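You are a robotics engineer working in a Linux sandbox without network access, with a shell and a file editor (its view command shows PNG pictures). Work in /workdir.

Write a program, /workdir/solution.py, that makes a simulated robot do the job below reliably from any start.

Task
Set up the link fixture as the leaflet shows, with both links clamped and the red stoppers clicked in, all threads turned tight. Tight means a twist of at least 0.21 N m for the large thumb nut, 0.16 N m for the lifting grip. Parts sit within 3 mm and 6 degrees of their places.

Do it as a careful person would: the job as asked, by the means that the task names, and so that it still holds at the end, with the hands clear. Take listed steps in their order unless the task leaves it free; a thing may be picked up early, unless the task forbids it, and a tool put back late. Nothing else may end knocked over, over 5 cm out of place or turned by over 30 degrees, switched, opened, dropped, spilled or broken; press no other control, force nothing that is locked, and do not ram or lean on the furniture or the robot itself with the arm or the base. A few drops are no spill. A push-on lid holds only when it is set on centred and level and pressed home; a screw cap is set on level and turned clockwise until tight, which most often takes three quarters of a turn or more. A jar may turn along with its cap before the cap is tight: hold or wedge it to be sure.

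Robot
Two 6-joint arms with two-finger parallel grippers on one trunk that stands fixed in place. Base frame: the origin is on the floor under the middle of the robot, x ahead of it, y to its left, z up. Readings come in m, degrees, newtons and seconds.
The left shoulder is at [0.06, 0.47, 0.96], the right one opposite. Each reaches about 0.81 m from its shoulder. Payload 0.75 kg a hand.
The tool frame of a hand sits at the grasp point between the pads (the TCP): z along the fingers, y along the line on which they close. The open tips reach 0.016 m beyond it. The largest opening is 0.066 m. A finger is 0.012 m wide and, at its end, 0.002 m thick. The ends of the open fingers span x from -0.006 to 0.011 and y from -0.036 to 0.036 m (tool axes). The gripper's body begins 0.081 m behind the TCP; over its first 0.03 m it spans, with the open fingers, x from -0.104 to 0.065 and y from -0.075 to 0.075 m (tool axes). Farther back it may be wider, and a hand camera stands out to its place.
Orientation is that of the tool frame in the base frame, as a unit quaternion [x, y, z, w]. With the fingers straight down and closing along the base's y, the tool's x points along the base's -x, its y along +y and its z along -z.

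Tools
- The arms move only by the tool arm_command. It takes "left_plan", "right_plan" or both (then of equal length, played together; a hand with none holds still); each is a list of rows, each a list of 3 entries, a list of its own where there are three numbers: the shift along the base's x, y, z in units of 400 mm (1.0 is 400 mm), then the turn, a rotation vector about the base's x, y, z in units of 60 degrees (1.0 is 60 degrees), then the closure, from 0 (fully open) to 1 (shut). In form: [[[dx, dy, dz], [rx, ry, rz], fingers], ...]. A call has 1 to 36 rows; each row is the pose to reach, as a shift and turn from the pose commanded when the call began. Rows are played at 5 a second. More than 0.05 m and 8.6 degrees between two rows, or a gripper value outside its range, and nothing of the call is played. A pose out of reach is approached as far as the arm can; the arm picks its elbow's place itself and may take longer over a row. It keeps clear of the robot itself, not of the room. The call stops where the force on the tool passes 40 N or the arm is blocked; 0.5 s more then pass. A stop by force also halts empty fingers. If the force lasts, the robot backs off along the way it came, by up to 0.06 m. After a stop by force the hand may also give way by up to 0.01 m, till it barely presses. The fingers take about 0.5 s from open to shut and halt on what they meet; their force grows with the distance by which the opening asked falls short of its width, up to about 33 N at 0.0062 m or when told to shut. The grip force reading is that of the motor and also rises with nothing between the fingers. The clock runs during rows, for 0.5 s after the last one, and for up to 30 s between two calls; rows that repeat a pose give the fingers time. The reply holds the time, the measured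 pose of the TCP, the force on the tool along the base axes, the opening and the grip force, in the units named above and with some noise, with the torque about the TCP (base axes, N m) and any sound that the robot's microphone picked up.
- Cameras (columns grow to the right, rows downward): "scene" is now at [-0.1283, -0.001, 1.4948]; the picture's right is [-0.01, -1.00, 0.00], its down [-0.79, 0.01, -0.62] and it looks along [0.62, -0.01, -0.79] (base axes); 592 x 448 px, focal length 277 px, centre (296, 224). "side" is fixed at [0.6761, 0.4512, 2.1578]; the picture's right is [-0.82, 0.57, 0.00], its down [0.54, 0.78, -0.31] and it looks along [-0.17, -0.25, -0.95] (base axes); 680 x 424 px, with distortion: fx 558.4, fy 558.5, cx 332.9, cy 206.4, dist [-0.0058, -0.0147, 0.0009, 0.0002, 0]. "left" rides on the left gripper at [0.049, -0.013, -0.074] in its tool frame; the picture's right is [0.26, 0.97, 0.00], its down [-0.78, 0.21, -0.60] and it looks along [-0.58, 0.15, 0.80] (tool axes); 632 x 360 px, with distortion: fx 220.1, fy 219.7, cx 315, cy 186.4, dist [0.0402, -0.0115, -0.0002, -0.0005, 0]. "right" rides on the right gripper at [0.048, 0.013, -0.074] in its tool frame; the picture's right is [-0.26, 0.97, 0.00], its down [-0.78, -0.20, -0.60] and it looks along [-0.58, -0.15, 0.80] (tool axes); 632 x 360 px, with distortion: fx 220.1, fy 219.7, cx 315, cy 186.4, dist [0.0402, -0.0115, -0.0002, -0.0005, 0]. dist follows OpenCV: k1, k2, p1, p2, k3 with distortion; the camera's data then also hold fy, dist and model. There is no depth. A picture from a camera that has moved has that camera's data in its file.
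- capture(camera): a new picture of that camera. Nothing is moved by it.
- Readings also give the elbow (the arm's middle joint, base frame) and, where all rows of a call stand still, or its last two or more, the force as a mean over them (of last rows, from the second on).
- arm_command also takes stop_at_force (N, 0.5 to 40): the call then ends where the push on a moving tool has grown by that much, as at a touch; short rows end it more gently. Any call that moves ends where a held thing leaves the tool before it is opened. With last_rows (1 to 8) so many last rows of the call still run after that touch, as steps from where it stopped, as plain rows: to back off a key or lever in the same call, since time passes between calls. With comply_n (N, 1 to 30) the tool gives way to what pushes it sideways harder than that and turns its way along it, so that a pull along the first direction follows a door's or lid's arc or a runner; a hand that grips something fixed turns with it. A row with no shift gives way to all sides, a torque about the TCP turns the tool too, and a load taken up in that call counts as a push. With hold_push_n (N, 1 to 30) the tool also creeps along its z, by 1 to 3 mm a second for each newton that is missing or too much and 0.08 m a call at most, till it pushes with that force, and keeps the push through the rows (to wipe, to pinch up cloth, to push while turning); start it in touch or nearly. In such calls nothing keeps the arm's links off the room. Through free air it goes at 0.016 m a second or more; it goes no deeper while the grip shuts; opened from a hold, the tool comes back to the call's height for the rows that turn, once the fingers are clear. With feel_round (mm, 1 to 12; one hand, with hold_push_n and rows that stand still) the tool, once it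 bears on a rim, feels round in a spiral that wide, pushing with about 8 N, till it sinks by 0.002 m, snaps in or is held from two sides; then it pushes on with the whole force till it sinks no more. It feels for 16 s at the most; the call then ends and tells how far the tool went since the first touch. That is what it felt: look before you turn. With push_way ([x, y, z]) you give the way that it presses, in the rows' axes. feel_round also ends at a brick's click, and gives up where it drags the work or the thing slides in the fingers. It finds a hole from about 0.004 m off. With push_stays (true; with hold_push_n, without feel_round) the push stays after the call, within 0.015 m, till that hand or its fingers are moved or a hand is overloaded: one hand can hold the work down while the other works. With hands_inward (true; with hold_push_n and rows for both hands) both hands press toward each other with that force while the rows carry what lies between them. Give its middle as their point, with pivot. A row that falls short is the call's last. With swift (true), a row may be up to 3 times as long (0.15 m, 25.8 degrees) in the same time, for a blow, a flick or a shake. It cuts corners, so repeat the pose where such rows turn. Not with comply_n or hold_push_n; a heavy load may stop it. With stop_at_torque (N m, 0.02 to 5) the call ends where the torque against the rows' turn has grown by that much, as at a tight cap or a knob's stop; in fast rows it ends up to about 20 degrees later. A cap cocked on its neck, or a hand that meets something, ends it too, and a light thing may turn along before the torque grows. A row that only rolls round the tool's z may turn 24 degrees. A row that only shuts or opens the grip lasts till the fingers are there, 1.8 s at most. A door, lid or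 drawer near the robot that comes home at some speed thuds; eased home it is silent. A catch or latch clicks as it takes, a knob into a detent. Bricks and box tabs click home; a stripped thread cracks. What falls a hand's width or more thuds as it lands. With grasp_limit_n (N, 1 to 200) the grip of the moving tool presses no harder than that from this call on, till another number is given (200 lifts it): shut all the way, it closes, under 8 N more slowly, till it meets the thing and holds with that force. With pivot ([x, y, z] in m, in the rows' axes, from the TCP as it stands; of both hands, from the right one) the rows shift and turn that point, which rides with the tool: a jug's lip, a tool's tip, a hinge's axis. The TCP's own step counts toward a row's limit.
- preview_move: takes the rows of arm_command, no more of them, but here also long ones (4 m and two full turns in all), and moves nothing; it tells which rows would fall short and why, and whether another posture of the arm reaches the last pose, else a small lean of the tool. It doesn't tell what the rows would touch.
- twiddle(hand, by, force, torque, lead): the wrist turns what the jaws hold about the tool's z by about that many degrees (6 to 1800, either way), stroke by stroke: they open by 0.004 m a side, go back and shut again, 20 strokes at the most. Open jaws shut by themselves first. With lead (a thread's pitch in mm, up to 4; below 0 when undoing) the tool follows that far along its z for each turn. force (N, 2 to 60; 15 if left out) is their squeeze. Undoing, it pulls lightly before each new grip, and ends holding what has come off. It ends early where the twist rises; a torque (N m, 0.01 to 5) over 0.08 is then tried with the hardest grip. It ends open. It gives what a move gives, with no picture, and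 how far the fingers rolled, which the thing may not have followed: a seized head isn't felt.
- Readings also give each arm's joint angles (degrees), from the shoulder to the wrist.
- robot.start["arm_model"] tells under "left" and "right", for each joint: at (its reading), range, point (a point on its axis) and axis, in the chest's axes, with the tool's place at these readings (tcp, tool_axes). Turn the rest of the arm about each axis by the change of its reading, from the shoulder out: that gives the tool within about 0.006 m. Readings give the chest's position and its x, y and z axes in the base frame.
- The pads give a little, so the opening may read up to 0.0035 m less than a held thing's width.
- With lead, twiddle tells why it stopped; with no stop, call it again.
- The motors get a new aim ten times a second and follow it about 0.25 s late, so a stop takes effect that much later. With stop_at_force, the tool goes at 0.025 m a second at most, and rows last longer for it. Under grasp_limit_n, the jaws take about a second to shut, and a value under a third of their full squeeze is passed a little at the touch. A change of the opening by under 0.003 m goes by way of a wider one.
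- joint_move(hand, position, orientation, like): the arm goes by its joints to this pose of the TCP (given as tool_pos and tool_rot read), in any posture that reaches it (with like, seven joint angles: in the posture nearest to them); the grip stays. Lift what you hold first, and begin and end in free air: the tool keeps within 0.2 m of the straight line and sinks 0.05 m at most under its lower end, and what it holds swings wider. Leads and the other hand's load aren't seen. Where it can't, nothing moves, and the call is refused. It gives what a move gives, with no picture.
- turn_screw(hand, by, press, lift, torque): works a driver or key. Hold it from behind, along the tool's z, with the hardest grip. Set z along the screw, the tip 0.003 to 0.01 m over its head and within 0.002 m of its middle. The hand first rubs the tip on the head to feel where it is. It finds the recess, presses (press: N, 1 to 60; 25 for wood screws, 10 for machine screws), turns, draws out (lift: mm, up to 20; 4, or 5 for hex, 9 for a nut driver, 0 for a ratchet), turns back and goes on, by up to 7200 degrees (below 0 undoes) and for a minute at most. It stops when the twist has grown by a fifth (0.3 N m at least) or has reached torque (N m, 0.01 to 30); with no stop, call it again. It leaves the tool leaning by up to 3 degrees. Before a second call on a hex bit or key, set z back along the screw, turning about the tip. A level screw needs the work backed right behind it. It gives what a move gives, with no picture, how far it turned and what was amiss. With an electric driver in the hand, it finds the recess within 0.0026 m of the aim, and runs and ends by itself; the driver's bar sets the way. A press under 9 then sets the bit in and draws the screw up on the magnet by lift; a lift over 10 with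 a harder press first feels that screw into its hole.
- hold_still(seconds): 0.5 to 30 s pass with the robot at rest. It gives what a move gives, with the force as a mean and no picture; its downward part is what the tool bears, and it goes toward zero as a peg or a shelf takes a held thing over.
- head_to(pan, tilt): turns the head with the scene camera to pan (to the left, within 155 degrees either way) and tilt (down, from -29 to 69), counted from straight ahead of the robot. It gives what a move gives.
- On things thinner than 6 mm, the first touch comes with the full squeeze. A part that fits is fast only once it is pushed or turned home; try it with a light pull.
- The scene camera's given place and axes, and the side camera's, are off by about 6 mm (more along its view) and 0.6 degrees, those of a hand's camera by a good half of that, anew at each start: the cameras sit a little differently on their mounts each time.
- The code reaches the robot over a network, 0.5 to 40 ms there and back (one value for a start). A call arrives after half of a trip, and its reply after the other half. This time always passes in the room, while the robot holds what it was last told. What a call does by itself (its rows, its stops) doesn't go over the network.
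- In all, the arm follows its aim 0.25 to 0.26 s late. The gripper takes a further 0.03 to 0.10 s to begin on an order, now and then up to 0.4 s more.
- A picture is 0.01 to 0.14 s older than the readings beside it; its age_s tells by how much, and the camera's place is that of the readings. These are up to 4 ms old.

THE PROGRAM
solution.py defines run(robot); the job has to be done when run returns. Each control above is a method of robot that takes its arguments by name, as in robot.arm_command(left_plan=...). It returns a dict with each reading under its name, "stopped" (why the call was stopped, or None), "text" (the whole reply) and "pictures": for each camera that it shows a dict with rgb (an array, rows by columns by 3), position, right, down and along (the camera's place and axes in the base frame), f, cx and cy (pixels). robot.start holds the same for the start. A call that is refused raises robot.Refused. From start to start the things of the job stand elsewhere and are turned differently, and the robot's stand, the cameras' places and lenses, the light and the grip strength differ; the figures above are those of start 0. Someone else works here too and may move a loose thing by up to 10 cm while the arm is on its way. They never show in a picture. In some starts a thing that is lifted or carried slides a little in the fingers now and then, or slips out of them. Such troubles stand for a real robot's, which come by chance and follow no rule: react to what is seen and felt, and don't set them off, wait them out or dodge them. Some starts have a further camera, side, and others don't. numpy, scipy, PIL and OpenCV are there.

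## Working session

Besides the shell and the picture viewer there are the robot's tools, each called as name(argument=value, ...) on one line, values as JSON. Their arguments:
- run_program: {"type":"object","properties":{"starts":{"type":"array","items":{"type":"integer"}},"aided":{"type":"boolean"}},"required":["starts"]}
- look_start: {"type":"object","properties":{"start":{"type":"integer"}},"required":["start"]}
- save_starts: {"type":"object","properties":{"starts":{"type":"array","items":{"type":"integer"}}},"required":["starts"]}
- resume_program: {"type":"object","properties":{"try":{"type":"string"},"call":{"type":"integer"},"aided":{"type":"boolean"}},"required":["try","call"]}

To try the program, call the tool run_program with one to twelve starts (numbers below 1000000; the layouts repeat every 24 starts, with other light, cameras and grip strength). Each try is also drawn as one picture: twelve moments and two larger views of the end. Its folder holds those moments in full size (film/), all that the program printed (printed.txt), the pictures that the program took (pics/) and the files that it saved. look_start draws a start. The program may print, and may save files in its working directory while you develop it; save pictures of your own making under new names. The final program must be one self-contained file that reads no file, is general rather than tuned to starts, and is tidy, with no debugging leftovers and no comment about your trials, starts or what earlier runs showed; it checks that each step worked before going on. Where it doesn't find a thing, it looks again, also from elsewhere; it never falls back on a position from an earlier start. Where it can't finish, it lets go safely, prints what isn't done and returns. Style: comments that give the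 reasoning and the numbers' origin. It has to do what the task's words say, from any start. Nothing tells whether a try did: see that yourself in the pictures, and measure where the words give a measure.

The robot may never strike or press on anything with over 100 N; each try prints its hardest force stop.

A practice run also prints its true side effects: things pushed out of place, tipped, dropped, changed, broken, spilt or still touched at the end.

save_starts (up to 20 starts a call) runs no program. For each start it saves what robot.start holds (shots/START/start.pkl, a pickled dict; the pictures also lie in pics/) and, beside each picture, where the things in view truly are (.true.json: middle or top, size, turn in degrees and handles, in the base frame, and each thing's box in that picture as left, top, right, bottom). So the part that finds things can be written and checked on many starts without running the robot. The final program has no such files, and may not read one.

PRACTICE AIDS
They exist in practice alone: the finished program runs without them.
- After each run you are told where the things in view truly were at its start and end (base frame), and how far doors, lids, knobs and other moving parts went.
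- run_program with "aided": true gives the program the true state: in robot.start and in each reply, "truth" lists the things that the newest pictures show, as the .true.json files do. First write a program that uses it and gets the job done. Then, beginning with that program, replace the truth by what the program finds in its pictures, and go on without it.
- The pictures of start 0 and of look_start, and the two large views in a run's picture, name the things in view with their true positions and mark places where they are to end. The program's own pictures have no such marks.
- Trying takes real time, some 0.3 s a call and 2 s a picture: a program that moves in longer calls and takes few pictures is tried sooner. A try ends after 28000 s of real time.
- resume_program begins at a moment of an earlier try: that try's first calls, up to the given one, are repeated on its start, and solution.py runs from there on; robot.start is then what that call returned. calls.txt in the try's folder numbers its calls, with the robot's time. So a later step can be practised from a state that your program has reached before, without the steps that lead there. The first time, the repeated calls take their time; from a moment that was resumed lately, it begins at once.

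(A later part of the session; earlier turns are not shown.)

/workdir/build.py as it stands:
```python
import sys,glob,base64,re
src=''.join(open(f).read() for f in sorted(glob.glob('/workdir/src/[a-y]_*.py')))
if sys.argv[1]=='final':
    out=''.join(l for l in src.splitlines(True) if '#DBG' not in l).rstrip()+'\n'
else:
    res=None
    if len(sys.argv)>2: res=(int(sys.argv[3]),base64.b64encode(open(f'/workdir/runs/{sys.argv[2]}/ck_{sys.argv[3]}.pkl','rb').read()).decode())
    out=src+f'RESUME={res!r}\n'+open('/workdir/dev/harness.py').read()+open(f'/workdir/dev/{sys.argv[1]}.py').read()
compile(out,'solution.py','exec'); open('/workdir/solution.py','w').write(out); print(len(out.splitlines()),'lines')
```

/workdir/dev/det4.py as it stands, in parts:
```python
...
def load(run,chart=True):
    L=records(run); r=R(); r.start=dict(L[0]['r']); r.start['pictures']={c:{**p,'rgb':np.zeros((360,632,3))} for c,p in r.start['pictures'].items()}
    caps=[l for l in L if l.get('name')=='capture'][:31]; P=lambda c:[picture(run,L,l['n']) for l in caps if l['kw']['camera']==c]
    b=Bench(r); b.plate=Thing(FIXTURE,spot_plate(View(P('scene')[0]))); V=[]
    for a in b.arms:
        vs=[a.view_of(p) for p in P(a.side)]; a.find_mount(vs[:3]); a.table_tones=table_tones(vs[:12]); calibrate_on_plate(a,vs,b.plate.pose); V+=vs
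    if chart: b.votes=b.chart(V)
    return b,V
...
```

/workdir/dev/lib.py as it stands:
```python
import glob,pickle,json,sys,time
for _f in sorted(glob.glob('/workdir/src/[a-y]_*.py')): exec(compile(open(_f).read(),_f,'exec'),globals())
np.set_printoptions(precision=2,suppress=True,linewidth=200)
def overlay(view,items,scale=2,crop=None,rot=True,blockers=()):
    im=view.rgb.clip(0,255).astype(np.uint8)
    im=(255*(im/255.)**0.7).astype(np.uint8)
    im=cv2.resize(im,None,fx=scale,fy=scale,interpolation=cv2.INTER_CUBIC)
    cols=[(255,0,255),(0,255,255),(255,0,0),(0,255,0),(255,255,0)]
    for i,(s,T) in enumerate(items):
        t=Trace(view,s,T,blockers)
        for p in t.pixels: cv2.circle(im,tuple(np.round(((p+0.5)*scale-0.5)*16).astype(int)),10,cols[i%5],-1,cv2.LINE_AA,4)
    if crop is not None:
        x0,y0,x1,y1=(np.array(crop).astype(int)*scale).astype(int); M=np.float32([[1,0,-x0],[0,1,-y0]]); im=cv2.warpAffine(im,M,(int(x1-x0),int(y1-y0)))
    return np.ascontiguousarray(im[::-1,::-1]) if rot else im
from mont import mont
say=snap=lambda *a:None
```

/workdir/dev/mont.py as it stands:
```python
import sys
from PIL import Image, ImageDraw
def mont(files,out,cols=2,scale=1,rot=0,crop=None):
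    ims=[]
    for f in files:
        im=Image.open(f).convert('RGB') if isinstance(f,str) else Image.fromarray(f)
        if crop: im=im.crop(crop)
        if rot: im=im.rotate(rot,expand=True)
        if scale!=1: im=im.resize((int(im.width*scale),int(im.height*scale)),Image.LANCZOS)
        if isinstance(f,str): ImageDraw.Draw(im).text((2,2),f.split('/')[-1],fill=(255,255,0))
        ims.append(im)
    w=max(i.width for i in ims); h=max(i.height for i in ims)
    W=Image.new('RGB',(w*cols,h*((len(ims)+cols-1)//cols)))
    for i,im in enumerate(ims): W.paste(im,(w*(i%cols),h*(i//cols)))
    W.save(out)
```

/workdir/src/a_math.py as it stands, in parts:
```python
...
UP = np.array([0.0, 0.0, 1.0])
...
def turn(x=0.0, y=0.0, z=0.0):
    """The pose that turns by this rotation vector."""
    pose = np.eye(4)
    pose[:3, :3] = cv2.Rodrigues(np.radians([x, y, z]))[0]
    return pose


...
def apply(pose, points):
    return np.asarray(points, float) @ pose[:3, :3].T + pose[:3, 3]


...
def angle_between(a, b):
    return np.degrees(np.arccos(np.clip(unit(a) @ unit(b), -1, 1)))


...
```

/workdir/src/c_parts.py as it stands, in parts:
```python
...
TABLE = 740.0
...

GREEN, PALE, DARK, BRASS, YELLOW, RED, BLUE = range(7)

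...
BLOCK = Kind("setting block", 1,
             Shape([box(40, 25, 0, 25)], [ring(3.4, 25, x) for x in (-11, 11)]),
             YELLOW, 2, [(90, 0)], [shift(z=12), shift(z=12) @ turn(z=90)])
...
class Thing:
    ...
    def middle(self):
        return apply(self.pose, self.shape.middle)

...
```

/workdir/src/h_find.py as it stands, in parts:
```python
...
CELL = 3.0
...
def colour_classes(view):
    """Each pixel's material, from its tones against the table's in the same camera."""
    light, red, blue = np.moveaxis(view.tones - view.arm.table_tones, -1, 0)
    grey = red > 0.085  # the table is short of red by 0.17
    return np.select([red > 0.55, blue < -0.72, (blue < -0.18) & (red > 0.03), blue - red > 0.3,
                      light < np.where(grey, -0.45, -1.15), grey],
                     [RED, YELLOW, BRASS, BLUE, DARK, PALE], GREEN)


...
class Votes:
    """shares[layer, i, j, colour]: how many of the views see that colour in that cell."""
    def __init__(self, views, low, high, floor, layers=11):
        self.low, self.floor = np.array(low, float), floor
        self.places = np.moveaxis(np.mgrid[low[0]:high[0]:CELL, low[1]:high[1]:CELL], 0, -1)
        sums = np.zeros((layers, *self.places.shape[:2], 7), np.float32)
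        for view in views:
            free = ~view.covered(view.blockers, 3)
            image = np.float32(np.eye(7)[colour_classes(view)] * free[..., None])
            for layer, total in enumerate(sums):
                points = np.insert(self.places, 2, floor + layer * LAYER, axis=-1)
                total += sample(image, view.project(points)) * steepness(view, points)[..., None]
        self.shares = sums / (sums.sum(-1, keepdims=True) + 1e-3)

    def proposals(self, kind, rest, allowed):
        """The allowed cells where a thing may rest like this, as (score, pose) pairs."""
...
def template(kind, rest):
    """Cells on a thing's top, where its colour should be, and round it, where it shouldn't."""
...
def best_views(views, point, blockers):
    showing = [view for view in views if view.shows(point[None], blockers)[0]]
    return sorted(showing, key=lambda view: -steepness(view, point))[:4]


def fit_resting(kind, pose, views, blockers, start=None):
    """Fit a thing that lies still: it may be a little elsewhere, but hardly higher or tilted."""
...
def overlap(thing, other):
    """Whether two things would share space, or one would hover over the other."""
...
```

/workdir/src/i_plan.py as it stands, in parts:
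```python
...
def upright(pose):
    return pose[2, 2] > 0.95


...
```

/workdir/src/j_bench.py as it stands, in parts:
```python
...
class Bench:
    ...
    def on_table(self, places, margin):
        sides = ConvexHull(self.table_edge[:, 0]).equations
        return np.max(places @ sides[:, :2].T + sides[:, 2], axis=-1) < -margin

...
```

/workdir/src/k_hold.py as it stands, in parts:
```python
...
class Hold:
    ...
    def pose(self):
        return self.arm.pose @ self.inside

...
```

```bash
cd /workdir && cat src/b_shape.py src/d_fit.py src/g_plate.py src/e_kin.py
```

```text
# ----------------------------------------------------------------------------
# Shapes: unions of convex pieces, with points strung along their edges.
# ----------------------------------------------------------------------------

def ring(radius, z, x=0.0, y=0.0, count=32):
    angles = np.arange(count) * 2 * np.pi / count
    return np.c_[x + radius * np.cos(angles), y + radius * np.sin(angles), np.full(count, z)]


def lathe(*profile, x=0.0, y=0.0):
    """The corners of a turned piece, from its (radius, height) pairs."""
    return np.vstack([ring(radius, z, x, y) for radius, z in profile])


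def box(length, width, bottom, top):
    return np.array([(x * length / 2, y * width / 2, z)
                     for x in (-1, 1) for y in (-1, 1) for z in (bottom, top)])


class Shape:
    """Convex pieces, plus marks: closed level lines such as the rims of holes.

    A mark is seen from above if its points run anticlockwise, else from below.
    """

    def __init__(self, pieces, marks=(), spacing=1.2):
        self.pieces = [np.asarray(piece, float) for piece in pieces]
        self.corners = np.vstack(self.pieces)
        self.middle = (self.corners.min(0) + self.corners.max(0)) / 2
        self.radius = np.linalg.norm(self.corners - self.middle, axis=1).max()
        self.planes = []
        rows = []

        def string(a, b, face, other, outward):
            length = np.linalg.norm(b - a)
            count = max(1, round(length / spacing))
            for along in (np.arange(count) + 0.5) / count:
                rows.append(np.r_[a + (b - a) * along, (b - a) / length, face, other,
                                  outward, length / count])

        for piece in self.pieces:
            hull = ConvexHull(piece)
            self.planes.append(np.unique(hull.equations.round(5), axis=0))
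            normals = hull.equations[:, :3]
            for face, k in zip(*np.nonzero(hull.neighbors > np.arange(len(normals))[:, None])):
                other = hull.neighbors[face, k]
                if normals[face] @ normals[other] < 0.99999:
                    a, b = piece[np.delete(hull.simplices[face], k)]
                    string(a, b, normals[face], normals[other], normals[face] + normals[other])
        solid_rows = len(rows)
        for mark in marks:
            normal = unit(np.cross(mark[1] - mark[0], mark[2] - mark[1]))
            for a, b in zip(mark, np.roll(mark, -1, axis=0)):
                string(a, b, normal, normal, np.cross(normal, b - a))
        rows = np.array(rows)
        self.points, self.tangents, self.faces, self.others = np.split(rows[:, :12], 4, axis=1)
        self.outward, self.lengths = unit(rows[:, 12:15]), rows[:, 15]
        self.marked = np.arange(len(rows)) >= solid_rows
        # Faces that meet at over 50 degrees are lit differently enough to show their edge.
        self.sharp = (np.sum(self.faces * self.others, axis=1) < 0.64) | self.marked

    def distance(self, points):
        """How far these points lie outside the shape; too small near its corners."""
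        return np.min([(points @ planes[:, :3].T + planes[:, 3]).max(1)
                       for planes in self.planes], axis=0)

    def hides(self, points, eye, margin=0.0):
        """Which points lie behind or in this shape, grown by margin (all in its frame)."""
        hidden = np.zeros(len(points), bool)
        rays = points - eye
        nearest = np.clip(rays @ (self.middle - eye) / np.sum(rays * rays, axis=1), 0, 1)
        miss = np.linalg.norm(eye + rays * nearest[:, None] - self.middle, axis=1)
        near = np.flatnonzero(miss < self.radius + 2 * abs(margin))
        for planes in self.planes if len(near) else ():
            rate = rays[near] @ planes[:, :3].T + 1e-12
            cut = (margin - planes[:, :3] @ eye - planes[:, 3]) / rate
            enters = np.where(rate < 0, cut, 0).max(1).clip(0, None)
            leaves = np.where(rate > 0, cut, 1).min(1).clip(None, 1)
            hidden[near] |= enters < leaves
        return hidden

    def edges_seen(self, eye):
        """The numbers of the edge points seen from eye, and which are on the outline."""
        sight = eye - self.points
        front = np.sum(sight * self.faces, axis=1) > 0
        other = np.sum(sight * self.others, axis=1) > 0
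        outline = front != other
        seen = np.flatnonzero(outline | (front & self.sharp))
        seen = seen[~self.hides(self.points[seen], eye, -0.02)]
        return seen, outline[seen]


# ----------------------------------------------------------------------------
# Pictures, and fitting a shape's edges to them.
# ----------------------------------------------------------------------------

def sample(image, pixels):
    """Bilinear lookup at an array of (column, row) pairs that has two leading axes."""
    return cv2.remap(image, pixels.astype(np.float32), None, cv2.INTER_LINEAR,
                     borderMode=cv2.BORDER_CONSTANT)


def on_level(camera, rays, z):
    """Where these rays of a camera meet the level z (far off if they don't)."""
    rays = rays @ camera[:3, :3].T
    return camera[:3, 3] + rays * (z - camera[2, 3]) / np.minimum(rays[:, 2:], -1e-3)


class View:
    """A picture with its lens, the camera's pose and the things that block its sight."""

    def __init__(self, picture):
        self.rgb = np.asarray(picture["rgb"], np.float32)
        self.size = np.array(self.rgb.shape[1::-1])
        self.focal = np.array([picture["f"], picture.get("fy", picture["f"])])
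        self.centre = np.array([picture["cx"], picture["cy"]])
        self.dist = np.array(picture.get("dist", np.zeros(5)), float)
        axes = np.array([picture["right"], picture["down"], picture["along"]]).T
        self.pose = shift(*np.array(picture["position"]) * 1000)
        self.pose[:3, :3] = Rotation.from_matrix(axes).as_matrix()
        self.blockers = []
        smooth = cv2.GaussianBlur(self.rgb, (0, 0), 0.6)
        self.slopes = [cv2.Scharr(smooth, cv2.CV_32F, *way, scale=1 / 32)
                       for way in ((1, 0), (0, 1))]
        logs = np.log(cv2.GaussianBlur(self.rgb, (0, 0), 0.8) + 4)
        # Brightness, then red and blue against green: shade changes the first alone.
        self.tones = np.dstack([logs[..., 1], logs[..., 0] - logs[..., 1],
                                logs[..., 2] - logs[..., 1]])
        # The slope that counts as half an edge: grain, plus a share of the brightness.
        self.faint = 1.5 + 0.035 * cv2.GaussianBlur(self.rgb.mean(2), (0, 0), 4)

    def project(self, points):
        local = apply(inverse(self.pose), points)
        depth = np.maximum(local[..., 2], 1.0)
        x, y = local[..., 0] / depth, local[..., 1] / depth
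        k1, k2, p1, p2 = self.dist[:4]
        # The polynomial only holds up to the picture's corners.
        r2 = np.minimum(x * x + y * y, 3.2)
        gain = 1 + k1 * r2 + k2 * r2 * r2 + 2 * p1 * y.clip(-2, 2) + 2 * p2 * x.clip(-2, 2)
        return np.stack([x * gain + p2 * r2, y * gain + p1 * r2], -1) * self.focal + self.centre

    def rays(self, pixels):
        """The lines of sight through these pixels, in the camera's axes."""
        flat = ((np.asarray(pixels, float) - self.centre) / self.focal).reshape(-1, 1, 2)
        flat = cv2.undistortPoints(flat, np.eye(3), self.dist).reshape(-1, 2)
        return np.c_[flat, np.ones(len(flat))]

    def covered(self, things, grow=0):
        """The mask of the pixels that these (shape, pose) pairs cover."""
        mask = np.zeros(self.rgb.shape[:2], np.uint8)
        for shape, pose in things:
            for piece in shape.pieces:
                corners = self.project(apply(pose, piece)).clip(-2e4, 2e4)
                cv2.fillConvexPoly(mask, cv2.convexHull(np.int32(corners * 16)), 1, shift=4)
        return cv2.dilate(mask, np.ones((2 * grow + 1,) * 2)) > 0

    def shows(self, points, blockers=(), margin=1.0):
        pixels = self.project(points)
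        seen = np.all((pixels > 3) & (pixels < self.size - 4), axis=1)
        for shape, pose in [*self.blockers, *blockers]:
            back = inverse(pose)
            seen[seen] = ~shape.hides(apply(back, points[seen]), apply(back, self.pose[:3, 3]),
                                      margin)
        return seen

    def slope_across(self, pixels, normals):
        """The colour slope across each edge point's normal, and along its edge."""
        dx, dy = (sample(slope, pixels) for slope in self.slopes)
        nx, ny = normals[:, :1, None], normals[:, 1:, None]
        return (np.linalg.norm(dx * nx + dy * ny, axis=-1),
                np.linalg.norm(dy * nx - dx * ny, axis=-1))


class Trace:
    """The edges of a shape in a given pose, as a view should show them."""

    def __init__(self, view, shape, pose, blockers=()):
        seen, outline = shape.edges_seen(apply(inverse(pose), view.pose[:3, 3]))
        free = view.shows(apply(pose, shape.points[seen]), blockers)
        self.share = free.mean() if len(free) else 0.0
        self.view, self.numbers, self.outline = view, seen[free], outline[free]
        self.local = shape.points[self.numbers]
        self.pixels = view.project(apply(pose, self.local))

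        def drawn(directions):
            moved = apply(pose, self.local + 0.01 * directions[self.numbers])
            return (view.project(moved) - self.pixels) * 100

        along = drawn(shape.tangents)
        normals = unit(along)[:, ::-1] * (1, -1)
        outward = np.sum(normals * drawn(shape.outward), axis=1) > 0
        self.normals = np.where(outward[:, None], normals, -normals)
        # Blur ties neighbouring pixels together: 3 px of edge make one measurement.
        length = np.linalg.norm(along, axis=1) * shape.lengths[self.numbers]
        self.weights = np.minimum(length / 3, 1)

    def strength(self, offsets):
        """How clear an edge lies at these pixel offsets from each point (0 to 1); its slope."""
        across, along = self.view.slope_across(self.pixels[:, None] + offsets, self.normals)
        clear = np.maximum(across - along, 0) ** 2
        return clear / (clear + sample(self.view.faint, self.pixels[:, None]) ** 2), across

    def slide(self, reach, stride=1.0):
        """The pixel shift, up to reach, at which the edges match best, and that match."""
        steps = np.arange(-(reach // stride), reach // stride + 1) * stride
        offsets = np.stack(np.meshgrid(steps, steps), -1).reshape(1, -1, 2)
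        match = self.weights @ self.strength(offsets)[0] / self.weights.sum()
        best = np.argmax(match - 0.05 * np.sum(offsets[0] ** 2, axis=1) / reach ** 2)
        return offsets[0, best], match[best]

    def nearest_edges(self, reach):
        """For each point, how far along its normal the likeliest edge lies, and how clear."""
        steps = np.arange(-np.ceil(4 * reach) - 1, np.ceil(4 * reach) + 2) / 2
        clear, slope = self.strength(steps[None, :, None] * self.normals[:, None])
        before, here, after = slope[:, :-2], slope[:, 1:-1], slope[:, 2:]
        clear = clear[:, 1:-1] * ((here >= before) & (here > after))
        liking = clear * np.sqrt(here) * np.exp(-0.5 * (steps[1:-1] / reach) ** 2)
        best = np.arange(len(clear)), liking.argmax(1)
        bend = np.maximum(2 * here[best] - before[best] - after[best], 1e-6)
        fine = np.clip(0.25 * (after[best] - before[best]) / bend, -0.25, 0.25)
        return steps[1:-1][best[1]] + fine, clear[best]


class Fit:
    """The pose of a shape that best explains the edges in some views.

    The pose may differ from guess by about sigma: three shifts and three turns in the
    axes of frame. Results: pose; match, the share of the visible edges that were found;
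    seen, how many measurements that makes; information, the inverse covariance that the
    pictures alone give to those six numbers.
    """

    EDGE_NOISE = 0.5  # px; the scatter of edges round a true pose, with room for their bias

    def __init__(self, shape, views, guess, frame, sigma, blockers=(), start=None,
                 reaches=(3, 2, 1.4, 1, 0.8, 0.8)):
        prior = np.diag(1 / np.square(np.asarray(sigma, float)))
        within = inverse(frame) @ guess
        self.step = np.zeros(6)
        if start is not None:
            self.step = step_of(inverse(frame) @ start @ inverse(within))
        self.pose = frame @ motion(self.step) @ within
        self.match = self.seen = self.share = 0.0
        self.information = np.zeros((6, 6))
        for reach in reaches:
            traces = [Trace(view, shape, self.pose, blockers) for view in views]
            self.traces = [trace for trace in traces if len(trace.local) >= 5]
            if not self.traces:
                self.match = self.seen = 0.0
                return
            nudged = [frame @ motion(self.step + 0.01 * way) @ within for way in np.eye(6)]
            rates = np.vstack([self.rates(trace, nudged) for trace in self.traces])
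            gaps, clear = np.hstack([trace.nearest_edges(reach) for trace in self.traces])
            weights = np.hstack([trace.weights for trace in self.traces])
            left = gaps
            for _ in range(4):
                trust = weights * clear / (1 + (left / reach) ** 2) ** 2
                self.information = rates.T * trust @ rates / self.EDGE_NOISE ** 2
                pull = rates.T * trust @ gaps / self.EDGE_NOISE ** 2
                change = np.linalg.solve(self.information + prior, pull - prior @ self.step)
                left = gaps - rates @ change
            self.pull = pull + self.information @ self.step
            self.step = self.step + change
            self.pose = frame @ motion(self.step) @ within
            self.seen = np.sum(weights * clear * np.exp(-0.5 * (left / 0.8) ** 2))
            self.match = self.seen / weights.sum()
            self.share = max(trace.share for trace in self.traces)

    @staticmethod
    def rates(trace, nudged):
        moved = trace.view.project(np.array([apply(pose, trace.local) for pose in nudged]))
        return np.sum((moved - trace.pixels) * trace.normals, axis=2).T * 100


# ----------------------------------------------------------------------------
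# Finding the plate. It is the yardstick against which both arms are calibrated.
# ----------------------------------------------------------------------------

def pixel_grid(view, stride):
    return np.mgrid[:view.size[0]:stride, :view.size[1]:stride].reshape(2, -1).T


def table_tones(views):
    """The table's tones in one camera: most of what lies round the table's middle is table."""
    tones = []
    for view in views:
        pixels = pixel_grid(view, 6)
        x, y, _ = on_level(view.pose, view.rays(pixels), TABLE).T
        column, row = pixels[(np.abs(x - 530) < 170) & (np.abs(y) < 520)].T
        tones.append(view.tones[row, column][~view.covered(view.blockers, 3)[row, column]])
    return np.median(np.vstack(tones), axis=0)


def spot_plate(view):
    """The plate's rough pose from the largest blue patch on the table, or None."""
    _, red, blue = np.moveaxis(view.tones, -1, 0)
    count, labels = cv2.connectedComponents(np.uint8((blue - red > 0.3) & (blue > -0.05)))
    best, best_miss = None, 0.3
    for label in 1 + np.argsort(-np.bincount(labels.ravel(), minlength=count)[1:])[:6]:
        pixels = np.argwhere(labels == label)[:, ::-1]
        points = on_level(view.pose, view.rays(pixels), PLATE_TOP - PLATE_SIZE[2] / 2)
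        centre, sides, angle = cv2.minAreaRect(np.float32(points[:, :2]))
        miss = np.abs(np.log((np.sort(sides) + 1) / PLATE_SIZE[:2])).max()
        if miss < best_miss:
            yaw = wrap(angle + 90 * (sides[0] > sides[1]), 180)
            best, best_miss = shift(*centre, PLATE_TOP) @ turn(z=yaw), miss
    return best


def align_by_colour(arm, views, plate):
    """A first calibration, good to a few pixels: blue must fall on the plate, green beside it."""
    clues = []
    for view in views:
        pixels = pixel_grid(view, 4)
        colours, fingers = (image[pixels[:, 1], pixels[:, 0]] for image in
                            (colour_classes(view), view.covered(view.blockers, 3)))
        rays = view.rays(pixels)
        near = np.linalg.norm(on_level(view.pose, rays, TABLE) - plate[:3, 3], axis=1) < 260
        used = np.isin(colours, (BLUE, GREEN)) & near & ~fingers
        clues.append((view.joints, rays[used], np.where(colours[used] == BLUE, 1, -1)))
    free = [3, 4, 5, 8, 9, 13]  # the wrist's zeros, and the plate's place as this arm sees it

    def misfit(values):
        arm.errors[free] = values
        misses = []
        for joints, rays, signs in clues:
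            camera = inverse(plate) @ arm.true_pose(joints) @ arm.mount
            points = on_level(camera, rays, -PLATE_SIZE[2] / 2)[:, :2]
            outside = np.max(np.abs(points) - np.array(PLATE_SIZE[:2]) / 2, axis=1) - 5
            misses.append(np.maximum(signs * outside, 0))
        return np.concatenate([*misses, values / arm.ERROR_SIZES[free]])

    arm.errors[free] = least_squares(misfit, arm.errors[free], loss="cauchy", f_scale=8,
                                     x_scale=arm.ERROR_SIZES[free], ftol=1e-3, max_nfev=30).x


def calibrate_on_plate(arm, views, plate):
    """Calibrate the arm from its views of the plate; tells how many of them showed it."""
    align_by_colour(arm, views, plate)
    for reaches in ((7, 5, 4, 3, 2, 1.4, 1, 0.8), (2, 1.4, 1, 0.8)):
        arm.sightings = []
        for view in views:
            arm.aim_view(view)
            fit = Fit(PLATE, [view], plate, view.pose, (4, 4, 4, 1, 1, 1), reaches=reaches)
            if fit.match > 0.45 and fit.share > 0.45:
                arm.sightings.append((view.joints, plate @ inverse(fit.pose) @ view.tool))
        if arm.sightings:
            arm.calibrate()
    for view in views:
        arm.aim_view(view)
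    return len(arm.sightings)


# ----------------------------------------------------------------------------
# Kinematics of one arm, from its shoulder. All of it works on stacks of poses.
# The lengths are those of robot.start["arm_model"].
# ----------------------------------------------------------------------------

UPPER_ARM = np.hypot(300.0, 59.55)
ELBOW_KINK = np.degrees(np.arctan2(59.55, 300.0))
FOREARM = 300.0
HAND = 199.8


def hinge(axis, angles):
    """The poses that turn by these angles about the x (0), y (1) or z (2) axis."""
    angles = np.radians(angles)
    poses = np.tile(np.eye(4), (*np.shape(angles), 1, 1))
    i, j = (axis + 1) % 3, (axis + 2) % 3
    poses[..., i, i] = poses[..., j, j] = np.cos(angles)
    poses[..., j, i], poses[..., i, j] = np.sin(angles), -np.sin(angles)
    return poses


def link_frames(joints):
    """The frames after each of the six joints, then the tool's."""
    q = np.moveaxis(np.asarray(joints, float), -1, 0)
    waist = hinge(2, q[0])
    upper = waist @ hinge(1, q[1] + ELBOW_KINK)
    elbow = upper @ shift(z=UPPER_ARM) @ hinge(1, q[2] - ELBOW_KINK)
    forearm = elbow @ shift(z=FOREARM) @ hinge(2, q[3])
    wrist = forearm @ hinge(1, q[4])
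    flange = wrist @ hinge(2, q[5])
    return waist, upper, elbow, forearm, wrist, flange, flange @ shift(z=HAND)


def pose_of(joints):
    return link_frames(joints)[-1]


def joints_for(poses):
    """The elbow-up joint angles; a pose out of reach gives a straight elbow."""
    x, y, z = np.moveaxis(poses[..., :3, 3] - HAND * poses[..., :3, 2], -1, 0)
    bend = np.arccos(np.clip((x * x + y * y + z * z - UPPER_ARM ** 2 - FOREARM ** 2)
                             / (2 * UPPER_ARM * FOREARM), -1, 1))
    slope = (np.arctan2(np.hypot(x, y), z)
             - np.arctan2(FOREARM * np.sin(bend), UPPER_ARM + FOREARM * np.cos(bend)))
    waist, slope, bend = np.degrees([np.arctan2(y, x), slope, bend])
    rest = hinge(1, -slope - bend) @ hinge(2, -waist) @ poses
    wrist = np.degrees([np.arctan2(rest[..., 1, 2], rest[..., 0, 2]),
                        np.arccos(np.clip(rest[..., 2, 2], -1, 1)),
                        np.arctan2(rest[..., 2, 1], -rest[..., 2, 0])])
    return np.stack([waist, slope - ELBOW_KINK, bend + ELBOW_KINK, *wrist], -1)


def torques_for(joints, wrench):
    """The joint torques (N m) that make this force (N) and torque (N m) at the TCP."""
    *frames, tool = link_frames(joints)
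    return np.stack([np.sum(frame[..., :3, axis] * (
        np.cross(tool[..., :3, 3] - frame[..., :3, 3], wrench[:3]) / 1000 + wrench[3:]), -1)
        for frame, axis in zip(frames, (2, 1, 1, 2, 1, 2))], -1)
```

```bash
cd /workdir && cat dev/det4.py && ls runs && cat dev/sn.py | head -60
```

```text
from sn import *
class R: pass
def load(run,chart=True):
    L=records(run); r=R(); r.start=dict(L[0]['r']); r.start['pictures']={c:{**p,'rgb':np.zeros((360,632,3))} for c,p in r.start['pictures'].items()}
    caps=[l for l in L if l.get('name')=='capture'][:31]; P=lambda c:[picture(run,L,l['n']) for l in caps if l['kw']['camera']==c]
    b=Bench(r); b.plate=Thing(FIXTURE,spot_plate(View(P('scene')[0]))); V=[]
    for a in b.arms:
        vs=[a.view_of(p) for p in P(a.side)]; a.find_mount(vs[:3]); a.table_tones=table_tones(vs[:12]); calibrate_on_plate(a,vs,b.plate.pose); V+=vs
    if chart: b.votes=b.chart(V)
    return b,V
if __name__=='__main__':
  for run in sys.argv[1:]:
    t=time.time(); b,V=load(run); print(run,[k.name for k in b.missing],round(time.time()-t,1),' | '.join('%s %d %d t%d %.2f/%.2f'%(th.kind.name[-6:],*th.middle[:2],angle_between(th.pose[:3,2],UP),*th.merit) for th in b.things if hasattr(th,'merit') and (th.merit[0]<1.0 or th.merit[0]-th.merit[1]<0.1 or not upright(th.pose))))
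    b.inspect=lambda p:print('  inspect',p,end=''); t=time.time(); b.inspect_strangers(b.votes); print(' %.1f'%(time.time()-t))
003_start0
004_start0
004_start5
004_start9
005_start0
005_start17
005_start5
005_start9
006_start0
006_start5
007_start0
007_start9
008_start12
008_start14
008_start20
008_start3
008_start6
008_start8
009_start0
009_start14
009_start3
010_start0
010_start3
010_start5
011_start1
011_start14
011_start2
011_start4
011_start5
011_start7
from lib import *
from PIL import Image
def records(run):
    f=open(f'/workdir/runs/{run}/log.pkl','rb'); out=[]
    while True:
        try: out.append(pickle.load(f))
        except Exception: return out
KINDS={k.name:k for k in PARTS+[FIXTURE,RACK,STAND]}
def picfile(run,L,n):
    caps=[l for l in L if l.get('name')=='capture']; k=sum(l['n']<=n for l in caps)-1
    fs=sorted(glob.glob(f'/workdir/runs/{run}/pics/*.png'),key=lambda f:int(f.split('/')[-1].split('_')[0]))
    return caps[k],fs[len(fs)-len(caps)+k]
def picture(run,L,n):
    c,f=picfile(run,L,n)
    return {**c['r']['pictures'][c['kw']['camera']],'rgb':np.array(Image.open(f).convert('RGB'))}
def view_at(run,L,s):
    v=View(picture(run,L,s['n'])); v.pose=s['pose']; v.tool=s['tool']; v.blockers=[(finger_bulk(s['gap']),s['tool'])]; return v
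if __name__=='__main__':
    # sn.py half scale run:n,n,n ...   (n- for no overlay)
    half,scale=int(sys.argv[1]),float(sys.argv[2]); ims=[]
    for a in sys.argv[3:]:
        run,ns=a.split(':'); L=records(run)
        for n in ns.split(','):
            bare=n.endswith('-'); n=int(n.rstrip('-'))
            s=[l for l in L if 'snap' in l and l['n']<=n][-1]; v=view_at(run,L,s); items=[(KINDS[k].shape,p) for k,p in s['items']]
            c=v.project(apply(items[-1][1],items[-1][0].middle))
            im=overlay(v,[] if bare else items,scale,np.r_[c-half,c+half] if half else None); cv2.putText(im,f"{run[4:]} {s['n']}",(2,12),0,.45,(255,255,0)); ims.append(im)
    mont(ims,'/workdir/pics/a.png',cols=max(1,min(len(ims),int(1300//ims[0].shape[1]))))
```

```bash
cd /workdir && export OMP_NUM_THREADS=1 OPENBLAS_NUM_THREADS=1 && cp -r src /tmp/src_bak1 && python - <<'E'
import re
p='src/c_parts.py'; s=open(p).read()
s=s.replace("GREEN, PALE, DARK, BRASS, YELLOW, RED, BLUE = range(7)","COLOURS = GREEN, PALE, DARK, YELLOW, RED, BLUE = range(6)  # brass counts as yellow").replace("BRASS","YELLOW")
open(p,'w').write(s)
p='src/h_find.py'; s=open(p).read()
s=s.replace("""    return np.select([red > 0.55, blue < -0.72, (blue < -0.18) & (red > 0.03), blue - red > 0.3,
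                      light < np.where(grey, -0.45, -1.15), grey],
                     [RED, YELLOW, BRASS, BLUE, DARK, PALE], GREEN)""","""    yellow = (blue < -0.72) | ((blue < -0.18) & (red > 0.03))
    return np.select([red > 0.55, yellow, blue - red > 0.3, light < np.where(grey, -0.45, -1.15), grey],
                     [RED, YELLOW, BLUE, DARK, PALE], GREEN)""")
s=s.replace("*self.places.shape[:2], 7)","*self.places.shape[:2], len(COLOURS))").replace("np.eye(7)","np.eye(len(COLOURS))")
open(p,'w').write(s)
E
python build.py exp12; cd dev; (python det4.py 008_start12 008_start20 008_start6 008_start8 009_start0 009_start14 009_start3 010_start0 > /tmp/o1 2>&1 &  python det4.py 010_start5 011_start1 011_start14 011_start2 011_start4 011_start5 011_start7 > /tmp/o2 2>&1; wait; sleep 20; cat /tmp/o1 /tmp/o2)
```

```text
1753 lines
Traceback (most recent call last):
  File "/workdir/dev/det4.py", line 13, in <module>
    t=time.time(); b,V=load(run); print(run,[k.name for k in b.missing],round(time.time()-t,1),' | '.join('%s %d %d t%d %.2f/%.2f'%(th.kind.name[-6:],*th.middle[:2],angle_between(th.pose[:3,2],UP),*th.merit) for th in b.things if hasattr(th,'merit') and (th.merit[0]<1.0 or th.merit[0]-th.merit[1]<0.1 or not upright(th.pose))))
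                       ~~~~^^^^^
  File "/workdir/dev/det4.py", line 4, in load
    L=records(run); r=R(); r.start=dict(L[0]['r']); r.start['pictures']={c:{**p,'rgb':np.zeros((360,632,3))} for c,p in r.start['pictures'].items()}
                                        ~~~~^^^^^
TypeError: list indices must be integers or slices, not str
Traceback (most recent call last):
  File "/workdir/dev/det4.py", line 13, in <module>
    t=time.time(); b,V=load(run); print(run,[k.name for k in b.missing],round(time.time()-t,1),' | '.join('%s %d %d t%d %.2f/%.2f'%(th.kind.name[-6:],*th.middle[:2],angle_between(th.pose[:3,2],UP),*th.merit) for th in b.things if hasattr(th,'merit') and (th.merit[0]<1.0 or th.merit[0]-th.merit[1]<0.1 or not upright(th.pose))))
                       ~~~~^^^^^
  File "/workdir/dev/det4.py", line 6, in load
    b=Bench(r); b.plate=Thing(FIXTURE,spot_plate(View(P('scene')[0]))); V=[]
                                                      ~~~~~~~~~~^^^
IndexError: list index out of range
```

```bash
cd /workdir/dev && export OMP_NUM_THREADS=1 OPENBLAS_NUM_THREADS=1; ls ../runs/008_start12 ../runs/011_start1 ../runs/010_start5 | head -50; ls *.py; cat det3.py 2>/dev/null | head -30
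```

```text
../runs/008_start12:
calls.txt
film
film.png
log.pkl
pics
printed.txt
solution.py
start.pkl

../runs/010_start5:
calls.txt
film
film.png
log.pkl
pics
printed.txt
res.pkl
solution.py

../runs/011_start1:
calls.txt
ck_242.pkl
ck_69.pkl
ck_77.pkl
ck_97.pkl
film
film.png
log.pkl
pics
printed.txt
say.txt
solution.py
base0.py
bundle.py
cal1.py
common.py
cu.py
det0.py
det1.py
det2.py
det3.py
det4.py
dyn.py
dyn10.py
dyn11.py
dyn12.py
dyn13.py
dyn2.py
dyn3.py
dyn4.py
dyn5.py
dyn6.py
dyn7.py
dyn8.py
dyn9.py
err1.py
err2.py
err3.py
exp10.py
exp11.py
exp12.py
exp8.py
exp9.py
fing0.py
fing1.py
fing2.py
fing3.py
fing4.py
geo.py
harness.py
leaf.py
lib.py
mont.py
ortho.py
parts1.py
parts2.py
plate1.py
plate2.py
plot.py
reach.py
sn.py
stats.py
stats2.py
from lib import *
class R: pass
def load(s):
    run=f'/workdir/runs/008_start{s}'; r=R(); r.start=pickle.load(open(run+'/start.pkl','rb')); L=pickle.load(open(run+'/log.pkl','rb'))
    P=lambda c:[l['r']['pictures'][c] for l in L if l.get('cap')==c]
    b=Bench(r); b.plate=Thing(FIXTURE,spot_plate(View(P('scene')[0]))); V=[]
    for a in b.arms:
        vs=[a.view_of(p) for p in P(a.side)]; a.find_mount(vs[:3]); a.table_tones=table_tones(vs); calibrate_on_plate(a,vs,b.plate.pose); V+=vs
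    b.chart(V); return b,V
if __name__=='__main__':
  for s in map(int,sys.argv[1:]):
    t=time.time(); b,V=load(s); print(s,len(b.loose),round(time.time()-t,1),' | '.join('%s %d %d t%d %.2f/%.2f'%(th.kind.name[-6:],*th.middle[:2],angle_between(th.pose[:3,2],UP),*th.merit) for th in b.things if hasattr(th,'merit') and (th.merit[0]<1.1 or th.merit[0]-th.merit[1]<0.1 or not upright(th.pose))))
    for seat in SEATS:
        t=time.time(); c=[(b.plan(th,seat),th) for th in b.loose if th.kind is seat.kind]
        if not c: continue
        (cost,ch),th=min(c,key=lambda e:e[0][0]); th.seat=seat; th.pose=b.plate.pose@seat.pose
        print('%s %.1f %s (%.0fs);'%(seat.kind.name[-5:],cost,ch and ' '.join('%s%d'%(h.grasp.arm.side[0],h.grasp.lean) for h in ch[::2]),time.time()-t),end=' ',flush=True)
    print()
```

```bash
cd /workdir/dev && export OMP_NUM_THREADS=1 OPENBLAS_NUM_THREADS=1; cat > det5.py <<'E'
from det3 import *
for s in map(int,sys.argv[1:]):
    t=time.time(); b,V=load(s); print(s,[k.name for k in b.missing],round(time.time()-t,1),' | '.join('%s %d %d t%d %.2f/%.2f'%(th.kind.name[-6:],*th.middle[:2],angle_between(th.pose[:3,2],UP),*th.merit) for th in b.things if hasattr(th,'merit') and (th.merit[0]<1.0 or th.merit[0]-th.merit[1]<0.1 or not upright(th.pose))),flush=True)
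E
(python det5.py 12 14 20 3 6 8 > /tmp/o1 2>&1; python det4.py 009_start0 009_start14 >> /tmp/o1 2>&1) &  python det4.py  009_start3 011_start1 011_start14 011_start2 011_start4 011_start5 011_start7 > /tmp/o2 2>&1; wait; cat /tmp/o1 /tmp/o2
```

```text
12 [] 13.3 strap 669 -157 t0 1.15/1.09 | l post 527 483 t89 1.03/0.96
14 ['setting block'] 13.2 
20 ['datum ball pin'] 13.0 l post 691 263 t89 1.13/1.07 |  block 380 -164 t0 0.85/0.76
3 ['datum ball pin', 'setting block'] 12.6 
6 [] 12.3 ng pin 569 208 t89 1.19/1.14 | strap 405 -184 t0 1.11/1.02 | ll pin 683 99 t0 0.98/0.59 |  block 444 -266 t90 0.79/0.00
8 ['setting block'] 10.9 topper 413 263 t179 1.47/1.00
009_start0 ['setting block'] 13.0 
  inspect [ 442. -371.]  inspect [760. 355.]  inspect [724. 151.]  inspect [ 322. -374.]  inspect [467.5 613. ]  inspect [478. 367.] 4.4
009_start14 [] 12.5  block 526 -346 t89 0.77/0.00
 3.5
009_start3 ['setting block'] 15.4 
  inspect [433.   7.]  inspect [700. 475.]  inspect [781. 322.]  inspect [862. 241.]  inspect [706.  191.5]  inspect [652.  410.5] 5.0
011_start1 ['setting block'] 14.4 
  inspect [ 376. -197.]  inspect [319. 385.]  inspect [649. 259.]  inspect [452.5 619. ]  inspect [ 658. -311.]  inspect [757. 229.] 4.7
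011_start14 [] 14.0  block 529 -345 t0 0.87/0.84
 4.1
011_start2 ['setting block'] 12.8 
  inspect [328.  70.]  inspect [841. 358.]  inspect [271.   17.5]  inspect [628.  140.5]  inspect [407.5 673. ]  inspect [428.5 673. ] 3.6
011_start4 ['setting block'] 13.0 
  inspect [ 313. -233.]  inspect [457. 625.]  inspect [274.   1.]  inspect [ 298. -416.]  inspect [ 275.5 -584. ]  inspect [274.   17.5] 4.2
011_start5 ['setting block'] 12.1 
  inspect [ 502. -350.]  inspect [322.  389.5]  inspect [451. 127.]  inspect [475. 346.]  inspect [679.  176.5]  inspect [652. 241.] 3.7
011_start7 ['setting block'] 11.6 
  inspect [433. -98.]  inspect [533.5 724. ]  inspect [833.5 724. ]  inspect [697. 724.]  inspect [649.  386.5]  inspect [649.  419.5] 3.8
```

```bash
cd /workdir/dev && export OMP_NUM_THREADS=1 OPENBLAS_NUM_THREADS=1; cat lib.py | head -20; cat > t1.py <<'E'
from det4 import *
b,V=load('011_start1')
v=b.votes; allowed=b.on_table(v.places,10)
for rest in BLOCK.rests:
    for sc,pose in v.proposals(BLOCK,rest,allowed):
        sh=best_views(V,apply(pose,BLOCK.shape.middle),[]); f=fit_resting(BLOCK,pose,sh,[]); print(round(sc,2),pose[:3,3].round(),round(f.match,2),f.step.round(1))
i,j=((np.array([376,-197])-v.low)/3).astype(int); print(v.shares[5,i,j].round(2)); print((v.shares[5,i-8:i+9,j-8:j+9,YELLOW]*9.9).astype(int))
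E
python t1.py
```

```text
import glob,pickle,json,sys,time
for _f in sorted(glob.glob('/workdir/src/[a-y]_*.py')): exec(compile(open(_f).read(),_f,'exec'),globals())
np.set_printoptions(precision=2,suppress=True,linewidth=200)
def overlay(view,items,scale=2,crop=None,rot=True,blockers=()):
    im=view.rgb.clip(0,255).astype(np.uint8)
    im=(255*(im/255.)**0.7).astype(np.uint8)
    im=cv2.resize(im,None,fx=scale,fy=scale,interpolation=cv2.INTER_CUBIC)
    cols=[(255,0,255),(0,255,255),(255,0,0),(0,255,0),(255,255,0)]
    for i,(s,T) in enumerate(items):
        t=Trace(view,s,T,blockers)
        for p in t.pixels: cv2.circle(im,tuple(np.round(((p+0.5)*scale-0.5)*16).astype(int)),10,cols[i%5],-1,cv2.LINE_AA,4)
    if crop is not None:
        x0,y0,x1,y1=(np.array(crop).astype(int)*scale).astype(int); M=np.float32([[1,0,-x0],[0,1,-y0]]); im=cv2.warpAffine(im,M,(int(x1-x0),int(y1-y0)))
    return np.ascontiguousarray(im[::-1,::-1]) if rot else im
from mont import mont
say=snap=lambda *a:None
0.52 [364.  79. 740.] 0.13 [ 1.4 -1.9 -0.  -0.2 -0.4 -8.4]
0.47 [ 364. -200.  740.] 0.23 [ 3.4 -2.1  0.8  0.  -0.5  4.1]
0.44 [346. 223. 740.] 0.11 [-3.9 -2.7  0.8 -0.  -0.  -1.8]
0.52 [352.  83. 752.] 0.11 [ 1.4 -1.8 -0.1 -0.1 -0.4 -9.3]
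0.47 [ 352. -202.  752.] 0.25 [ 3.  -1.9  2.1  0.  -0.5  3.7]
0.44 [344. 235. 752.] 0.12 [-4.  -3.   0.7 -0.1  0.  -2.5]
[0. 0. 0. 1. 0. 0.]
[[0 0 0 2 3 6 7 8 9 8 8 5 5 1 1 1 2]
 [1 3 3 7 9 9 9 9 9 9 9 9 6 2 2 1 2]
 [3 3 4 9 9 9 9 9 9 9 9 9 6 5 3 2 2]
 [2 3 5 9 9 9 9 9 9 9 9 9 7 6 3 3 3]
 [2 3 5 9 9 9 9 7 9 9 9 9 9 6 3 3 3]
 [0 3 4 9 9 9 9 9 9 9 9 9 9 6 4 3 3]
 [0 3 3 8 9 9 9 9 9 9 9 9 9 6 6 3 3]
 [0 3 3 7 9 9 9 9 9 9 9 9 9 7 6 3 3]
 [0 2 3 4 9 9 9 9 9 9 9 9 9 9 6 3 3]
 [0 1 3 3 9 9 9 9 9 9 9 9 9 9 6 3 3]
 [0 0 3 3 9 9 9 9 9 9 9 9 9 9 8 4 4]
 [0 0 3 3 6 9 9 9 9 9 9 9 9 9 9 4 4]
 [0 0 3 3 4 9 9 9 9 9 9 9 9 9 9 4 3]
 [0 0 2 2 3 9 9 9 9 9 9 9 9 9 3 2 1]
 [0 1 1 1 1 8 9 9 9 9 8 6 3 2 2 1 1]
 [1 1 1 1 1 4 7 6 5 5 5 3 2 1 1 1 1]
 [1 1 1 1 1 1 4 4 4 4 4 2 0 0 0 0 0]]
```

```bash
cd /workdir/dev && export OMP_NUM_THREADS=1 OPENBLAS_NUM_THREADS=1; cat > t1.py <<'E'
from det4 import *
pl,la,co,w=template(BLOCK,BLOCK.rests[0]); print(len(w),np.unique(la),np.unique(co),pl[w>0].min(0),pl[w>0].max(0),pl[w<0].min(0),pl[w<0].max(0)); print(BLOCK.rests[0],BLOCK.shape.planes)
b,V=load('011_start1')
v=b.votes; allowed=b.on_table(v.places,10); print(b.table_edge[:,0].tolist())
c=((np.array([375,-196])-v.low)/3).astype(int); print(allowed[tuple(c)])
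for yaw in range(0,180,10):
    st=np.int32(np.round(pl@turn(z=yaw)[:2,:2].T/CELL)); i,j=(c+st).T; s=v.shares[la,i,j,co]; print(yaw,s[w>0].mean().round(2),s[w<0].mean().round(2),end='; ')
E
python t1.py
```

```text
251 [5] [3] [-17.8  -11.12] [17.8  11.12] [-22.24 -15.57] [22.24 15.57]
[[1. 0. 0. 0.]
 [0. 1. 0. 0.]
 [0. 0. 1. 0.]
 [0. 0. 0. 1.]] [array([[ -1. ,  -0. ,  -0. , -20. ],
       [  0. ,  -1. ,   0. , -12.5],
       [ -0. ,  -0. ,  -1. ,  -0. ],
       [ -0. ,  -0. ,   1. , -25. ],
       [  0. ,   1. ,  -0. , -12.5],
       [  1. ,  -0. ,  -0. , -20. ]])]
[[877.0, 622.0], [637.0, 625.0], [373.0, 625.0], [319.0, 622.0], [316.0, 550.0], [313.0, 160.0], [313.0, -203.0], [319.0, -581.0], [322.0, -593.0], [331.0, -596.0], [694.0, -596.0], [877.0, -593.0]]
True
0 0.98 0.69; 10 0.99 0.58; 20 0.99 0.63; 30 0.98 0.66; 40 0.96 0.65; 50 0.95 0.62; 60 0.93 0.59; 70 0.91 0.57; 80 0.9 0.58; 90 0.9 0.61; 100 0.88 0.58; 110 0.88 0.58; 120 0.89 0.57; 130 0.91 0.58; 140 0.91 0.6; 150 0.92 0.59; 160 0.95 0.6; 170 0.97 0.61; 
```

```bash
cd /workdir && export OMP_NUM_THREADS=1 OPENBLAS_NUM_THREADS=1; sed -i 's/(distances.min(1) > 3.9) \& (distances.min(1) <= 4 + stride)/(distances.min(1) > 5) \& (distances.min(1) <= 5 + stride)/' src/h_find.py; cd dev; sed -i 's/^    b.inspect=lambda/    if b.missing: b.inspect=lambda/' det4.py; cat > alldet.sh <<'E'
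export OMP_NUM_THREADS=1 OPENBLAS_NUM_THREADS=1
(python det5.py 12 14 20 3 6 8 > /tmp/o1 2>&1; python det4.py 009_start0 009_start14 >> /tmp/o1 2>&1) &  python det4.py  009_start3 011_start1 011_start14 011_start2 011_start4 011_start5 011_start7 > /tmp/o2 2>&1; wait; cat /tmp/o1 /tmp/o2
E
bash alldet.sh
```

```text
12 [] 12.5 strap 671 -157 t0 1.56/1.48 | l post 527 483 t89 1.24/1.17
14 [] 12.9 
20 ['datum ball pin'] 12.8 l post 691 263 t89 1.30/1.24 |  block 380 -164 t0 0.93/0.85
3 ['datum ball pin', 'setting block'] 12.3 
6 ['datum ball pin'] 12.4 strap 405 -184 t0 1.33/1.24 | ng pin 569 208 t89 1.22/1.17
8 [] 12.5 topper 413 263 t179 1.52/1.10
009_start0 [] 14.9 
009_start14 [] 14.3 
009_start3 ['setting block'] 13.5 
  inspect [433.   7.]  inspect [700. 475.]  inspect [781. 322.]  inspect [862. 241.]  inspect [706.  191.5]  inspect [652.  410.5] 4.4
011_start1 [] 14.0 
011_start14 [] 14.3 
011_start2 ['lifting grip'] 14.0 
  inspect [841. 358.]  inspect [289. -65.]  inspect [271.   17.5]  inspect [628.  140.5]  inspect [407.5 673. ]  inspect [428.5 673. ] 4.1
011_start4 [] 14.8 
011_start5 [] 14.5 
011_start7 [] 14.8 
```

```bash
cd /workdir/dev && export OMP_NUM_THREADS=1 OPENBLAS_NUM_THREADS=1; cat > t1.py <<'E'
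import det3,det4,sys
for run in sys.argv[1:]:
    m=det3 if run.isdigit() else det4
    globals().update({k:v for k,v in vars(m).items() if not k.startswith('__')})
    b,V=load(int(run) if run.isdigit() else run); v=Votes(V,*TABLE_BOUNDS,TABLE); allowed=b.on_table(v.places,10)
    s=int(run.split('start')[-1]); T={t['name']:t for f in glob.glob(f'/workdir/shots/{s}/pics/*.true.json') for t in (lambda d:d if isinstance(d,list) else d['things'])(json.load(open(f)))}
    for k in b.missing:
        print(run,k.name,[(n,t.get('middle',t.get('top'))) for n,t in T.items() if k.name.split()[-1] in n and ('ball' in n)==('ball' in k.name)])
        for rest in k.rests[:1]:
            for sc,pose in v.proposals(k,rest,allowed):
                sh=best_views(V,apply(pose,k.shape.middle),[]); f=fit_resting(k,pose,sh,[]); th=Thing(k,f.pose)
                print('   ',round(sc,2),pose[:3,3].round(),round(f.match,2),f.step.round(1),[(o.kind.name,np.round(getattr(o,'merit',0),2)) for o in b.things if overlap(th,o)])
E
python t1.py 20 3 6 > /tmp/o1 2>&1 & python t1.py 009_start3 011_start2 >/tmp/o2 2>&1; wait; cat /tmp/o1 /tmp/o2
```

```text
20 datum ball pin [('datum ball pin', None)]
    0.67 [472. 574. 740.] 0.06 [ 1.6  7.   0.4 -0.   0.  -0. ] []
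    0.67 [328. 595. 740.] 0.06 [-1.9  3.4  0.1 -0.   0.  -0. ] []
    0.67 [394. 598. 740.] 0.05 [ 2.8  0.9 -0.1  0.   0.   0. ] []
3 datum ball pin [('datum ball pin', None)]
    0.67 [337. 661. 740.] 0.07 [-1.6  4.9  0.3 -0.  -0.  -0.1] []
    0.66 [475. 613. 740.] 0.03 [-0.2  2.3  0.3 -0.  -0.  -0. ] []
    0.66 [538. 661. 740.] 0.04 [-0.9  4.9  0.4  0.   0.   0. ] []
3 setting block [('setting block', None)]
    0.62 [679. 478. 740.] 0.13 [ 0.9  2.7 -1.   0.1 -0.1  1. ] [('heel post', array([1.33, 0.  ]))]
    0.61 [ 577. -437.  740.] 0.14 [ 2.8 -1.8 -1.8 -0.  -0.3  7.2] [('thumb nut', array([1.68, 1.02]))]
    0.55 [760. 328. 740.] 0.11 [-5.8 -2.5 -0.9 -0.   0.  -4.1] [('heel post', array([1.28, 0.74]))]
6 datum ball pin [('datum ball pin', None)]
    0.68 [490. 589. 740.] 0.06 [ 4.2  7.1  0.9 -0.   0.  -0.2] []
    0.67 [364. 616. 740.] 0.07 [ 0.2  1.2  0.1 -0.   0.   0. ] []
    0.67 [427. 616. 740.] 0.06 [ 0.5  0.8  0.  -0.  -0.   0.1] []
009_start3 setting block [('setting block', None)]
    0.67 [679. 478. 740.] 0.13 [ 1.7 -2.7  0.1 -0.  -0.  -4. ] [('heel post', array([1.32, 0.91]))]
    0.66 [ 574. -434.  740.] 0.15 [ 0.5  1.8  1.   0.3 -0.1  0.9] [('thumb nut', array([1.75, 1.13]))]
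    0.59 [757. 328. 740.] 0.11 [-0.5 -0.4  0.7  0.1  0.1 -3.9] [('heel post', array([1.34, 0.  ]))]
011_start2 lifting grip []
    0.66 [ 538. -239.  740.] 0.66 [ 1.6  1.3  0.5  0.1 -0.1  3. ] [('lifting grip', array([1.43, 0.77]))]
    0.49 [277. 625. 740.] 0.04 [-3.6  3.7  0.2 -0.  -0.1  0.4] []
    0.41 [ 304. -503.  740.] 0.13 [ -2.  -10.2   0.8   0.    0.   -0.1] []
    0.37 [283. 502. 740.] 0.1 [ 2.3 -1.1 -0.3  0.  -0.  -0.3] []
```

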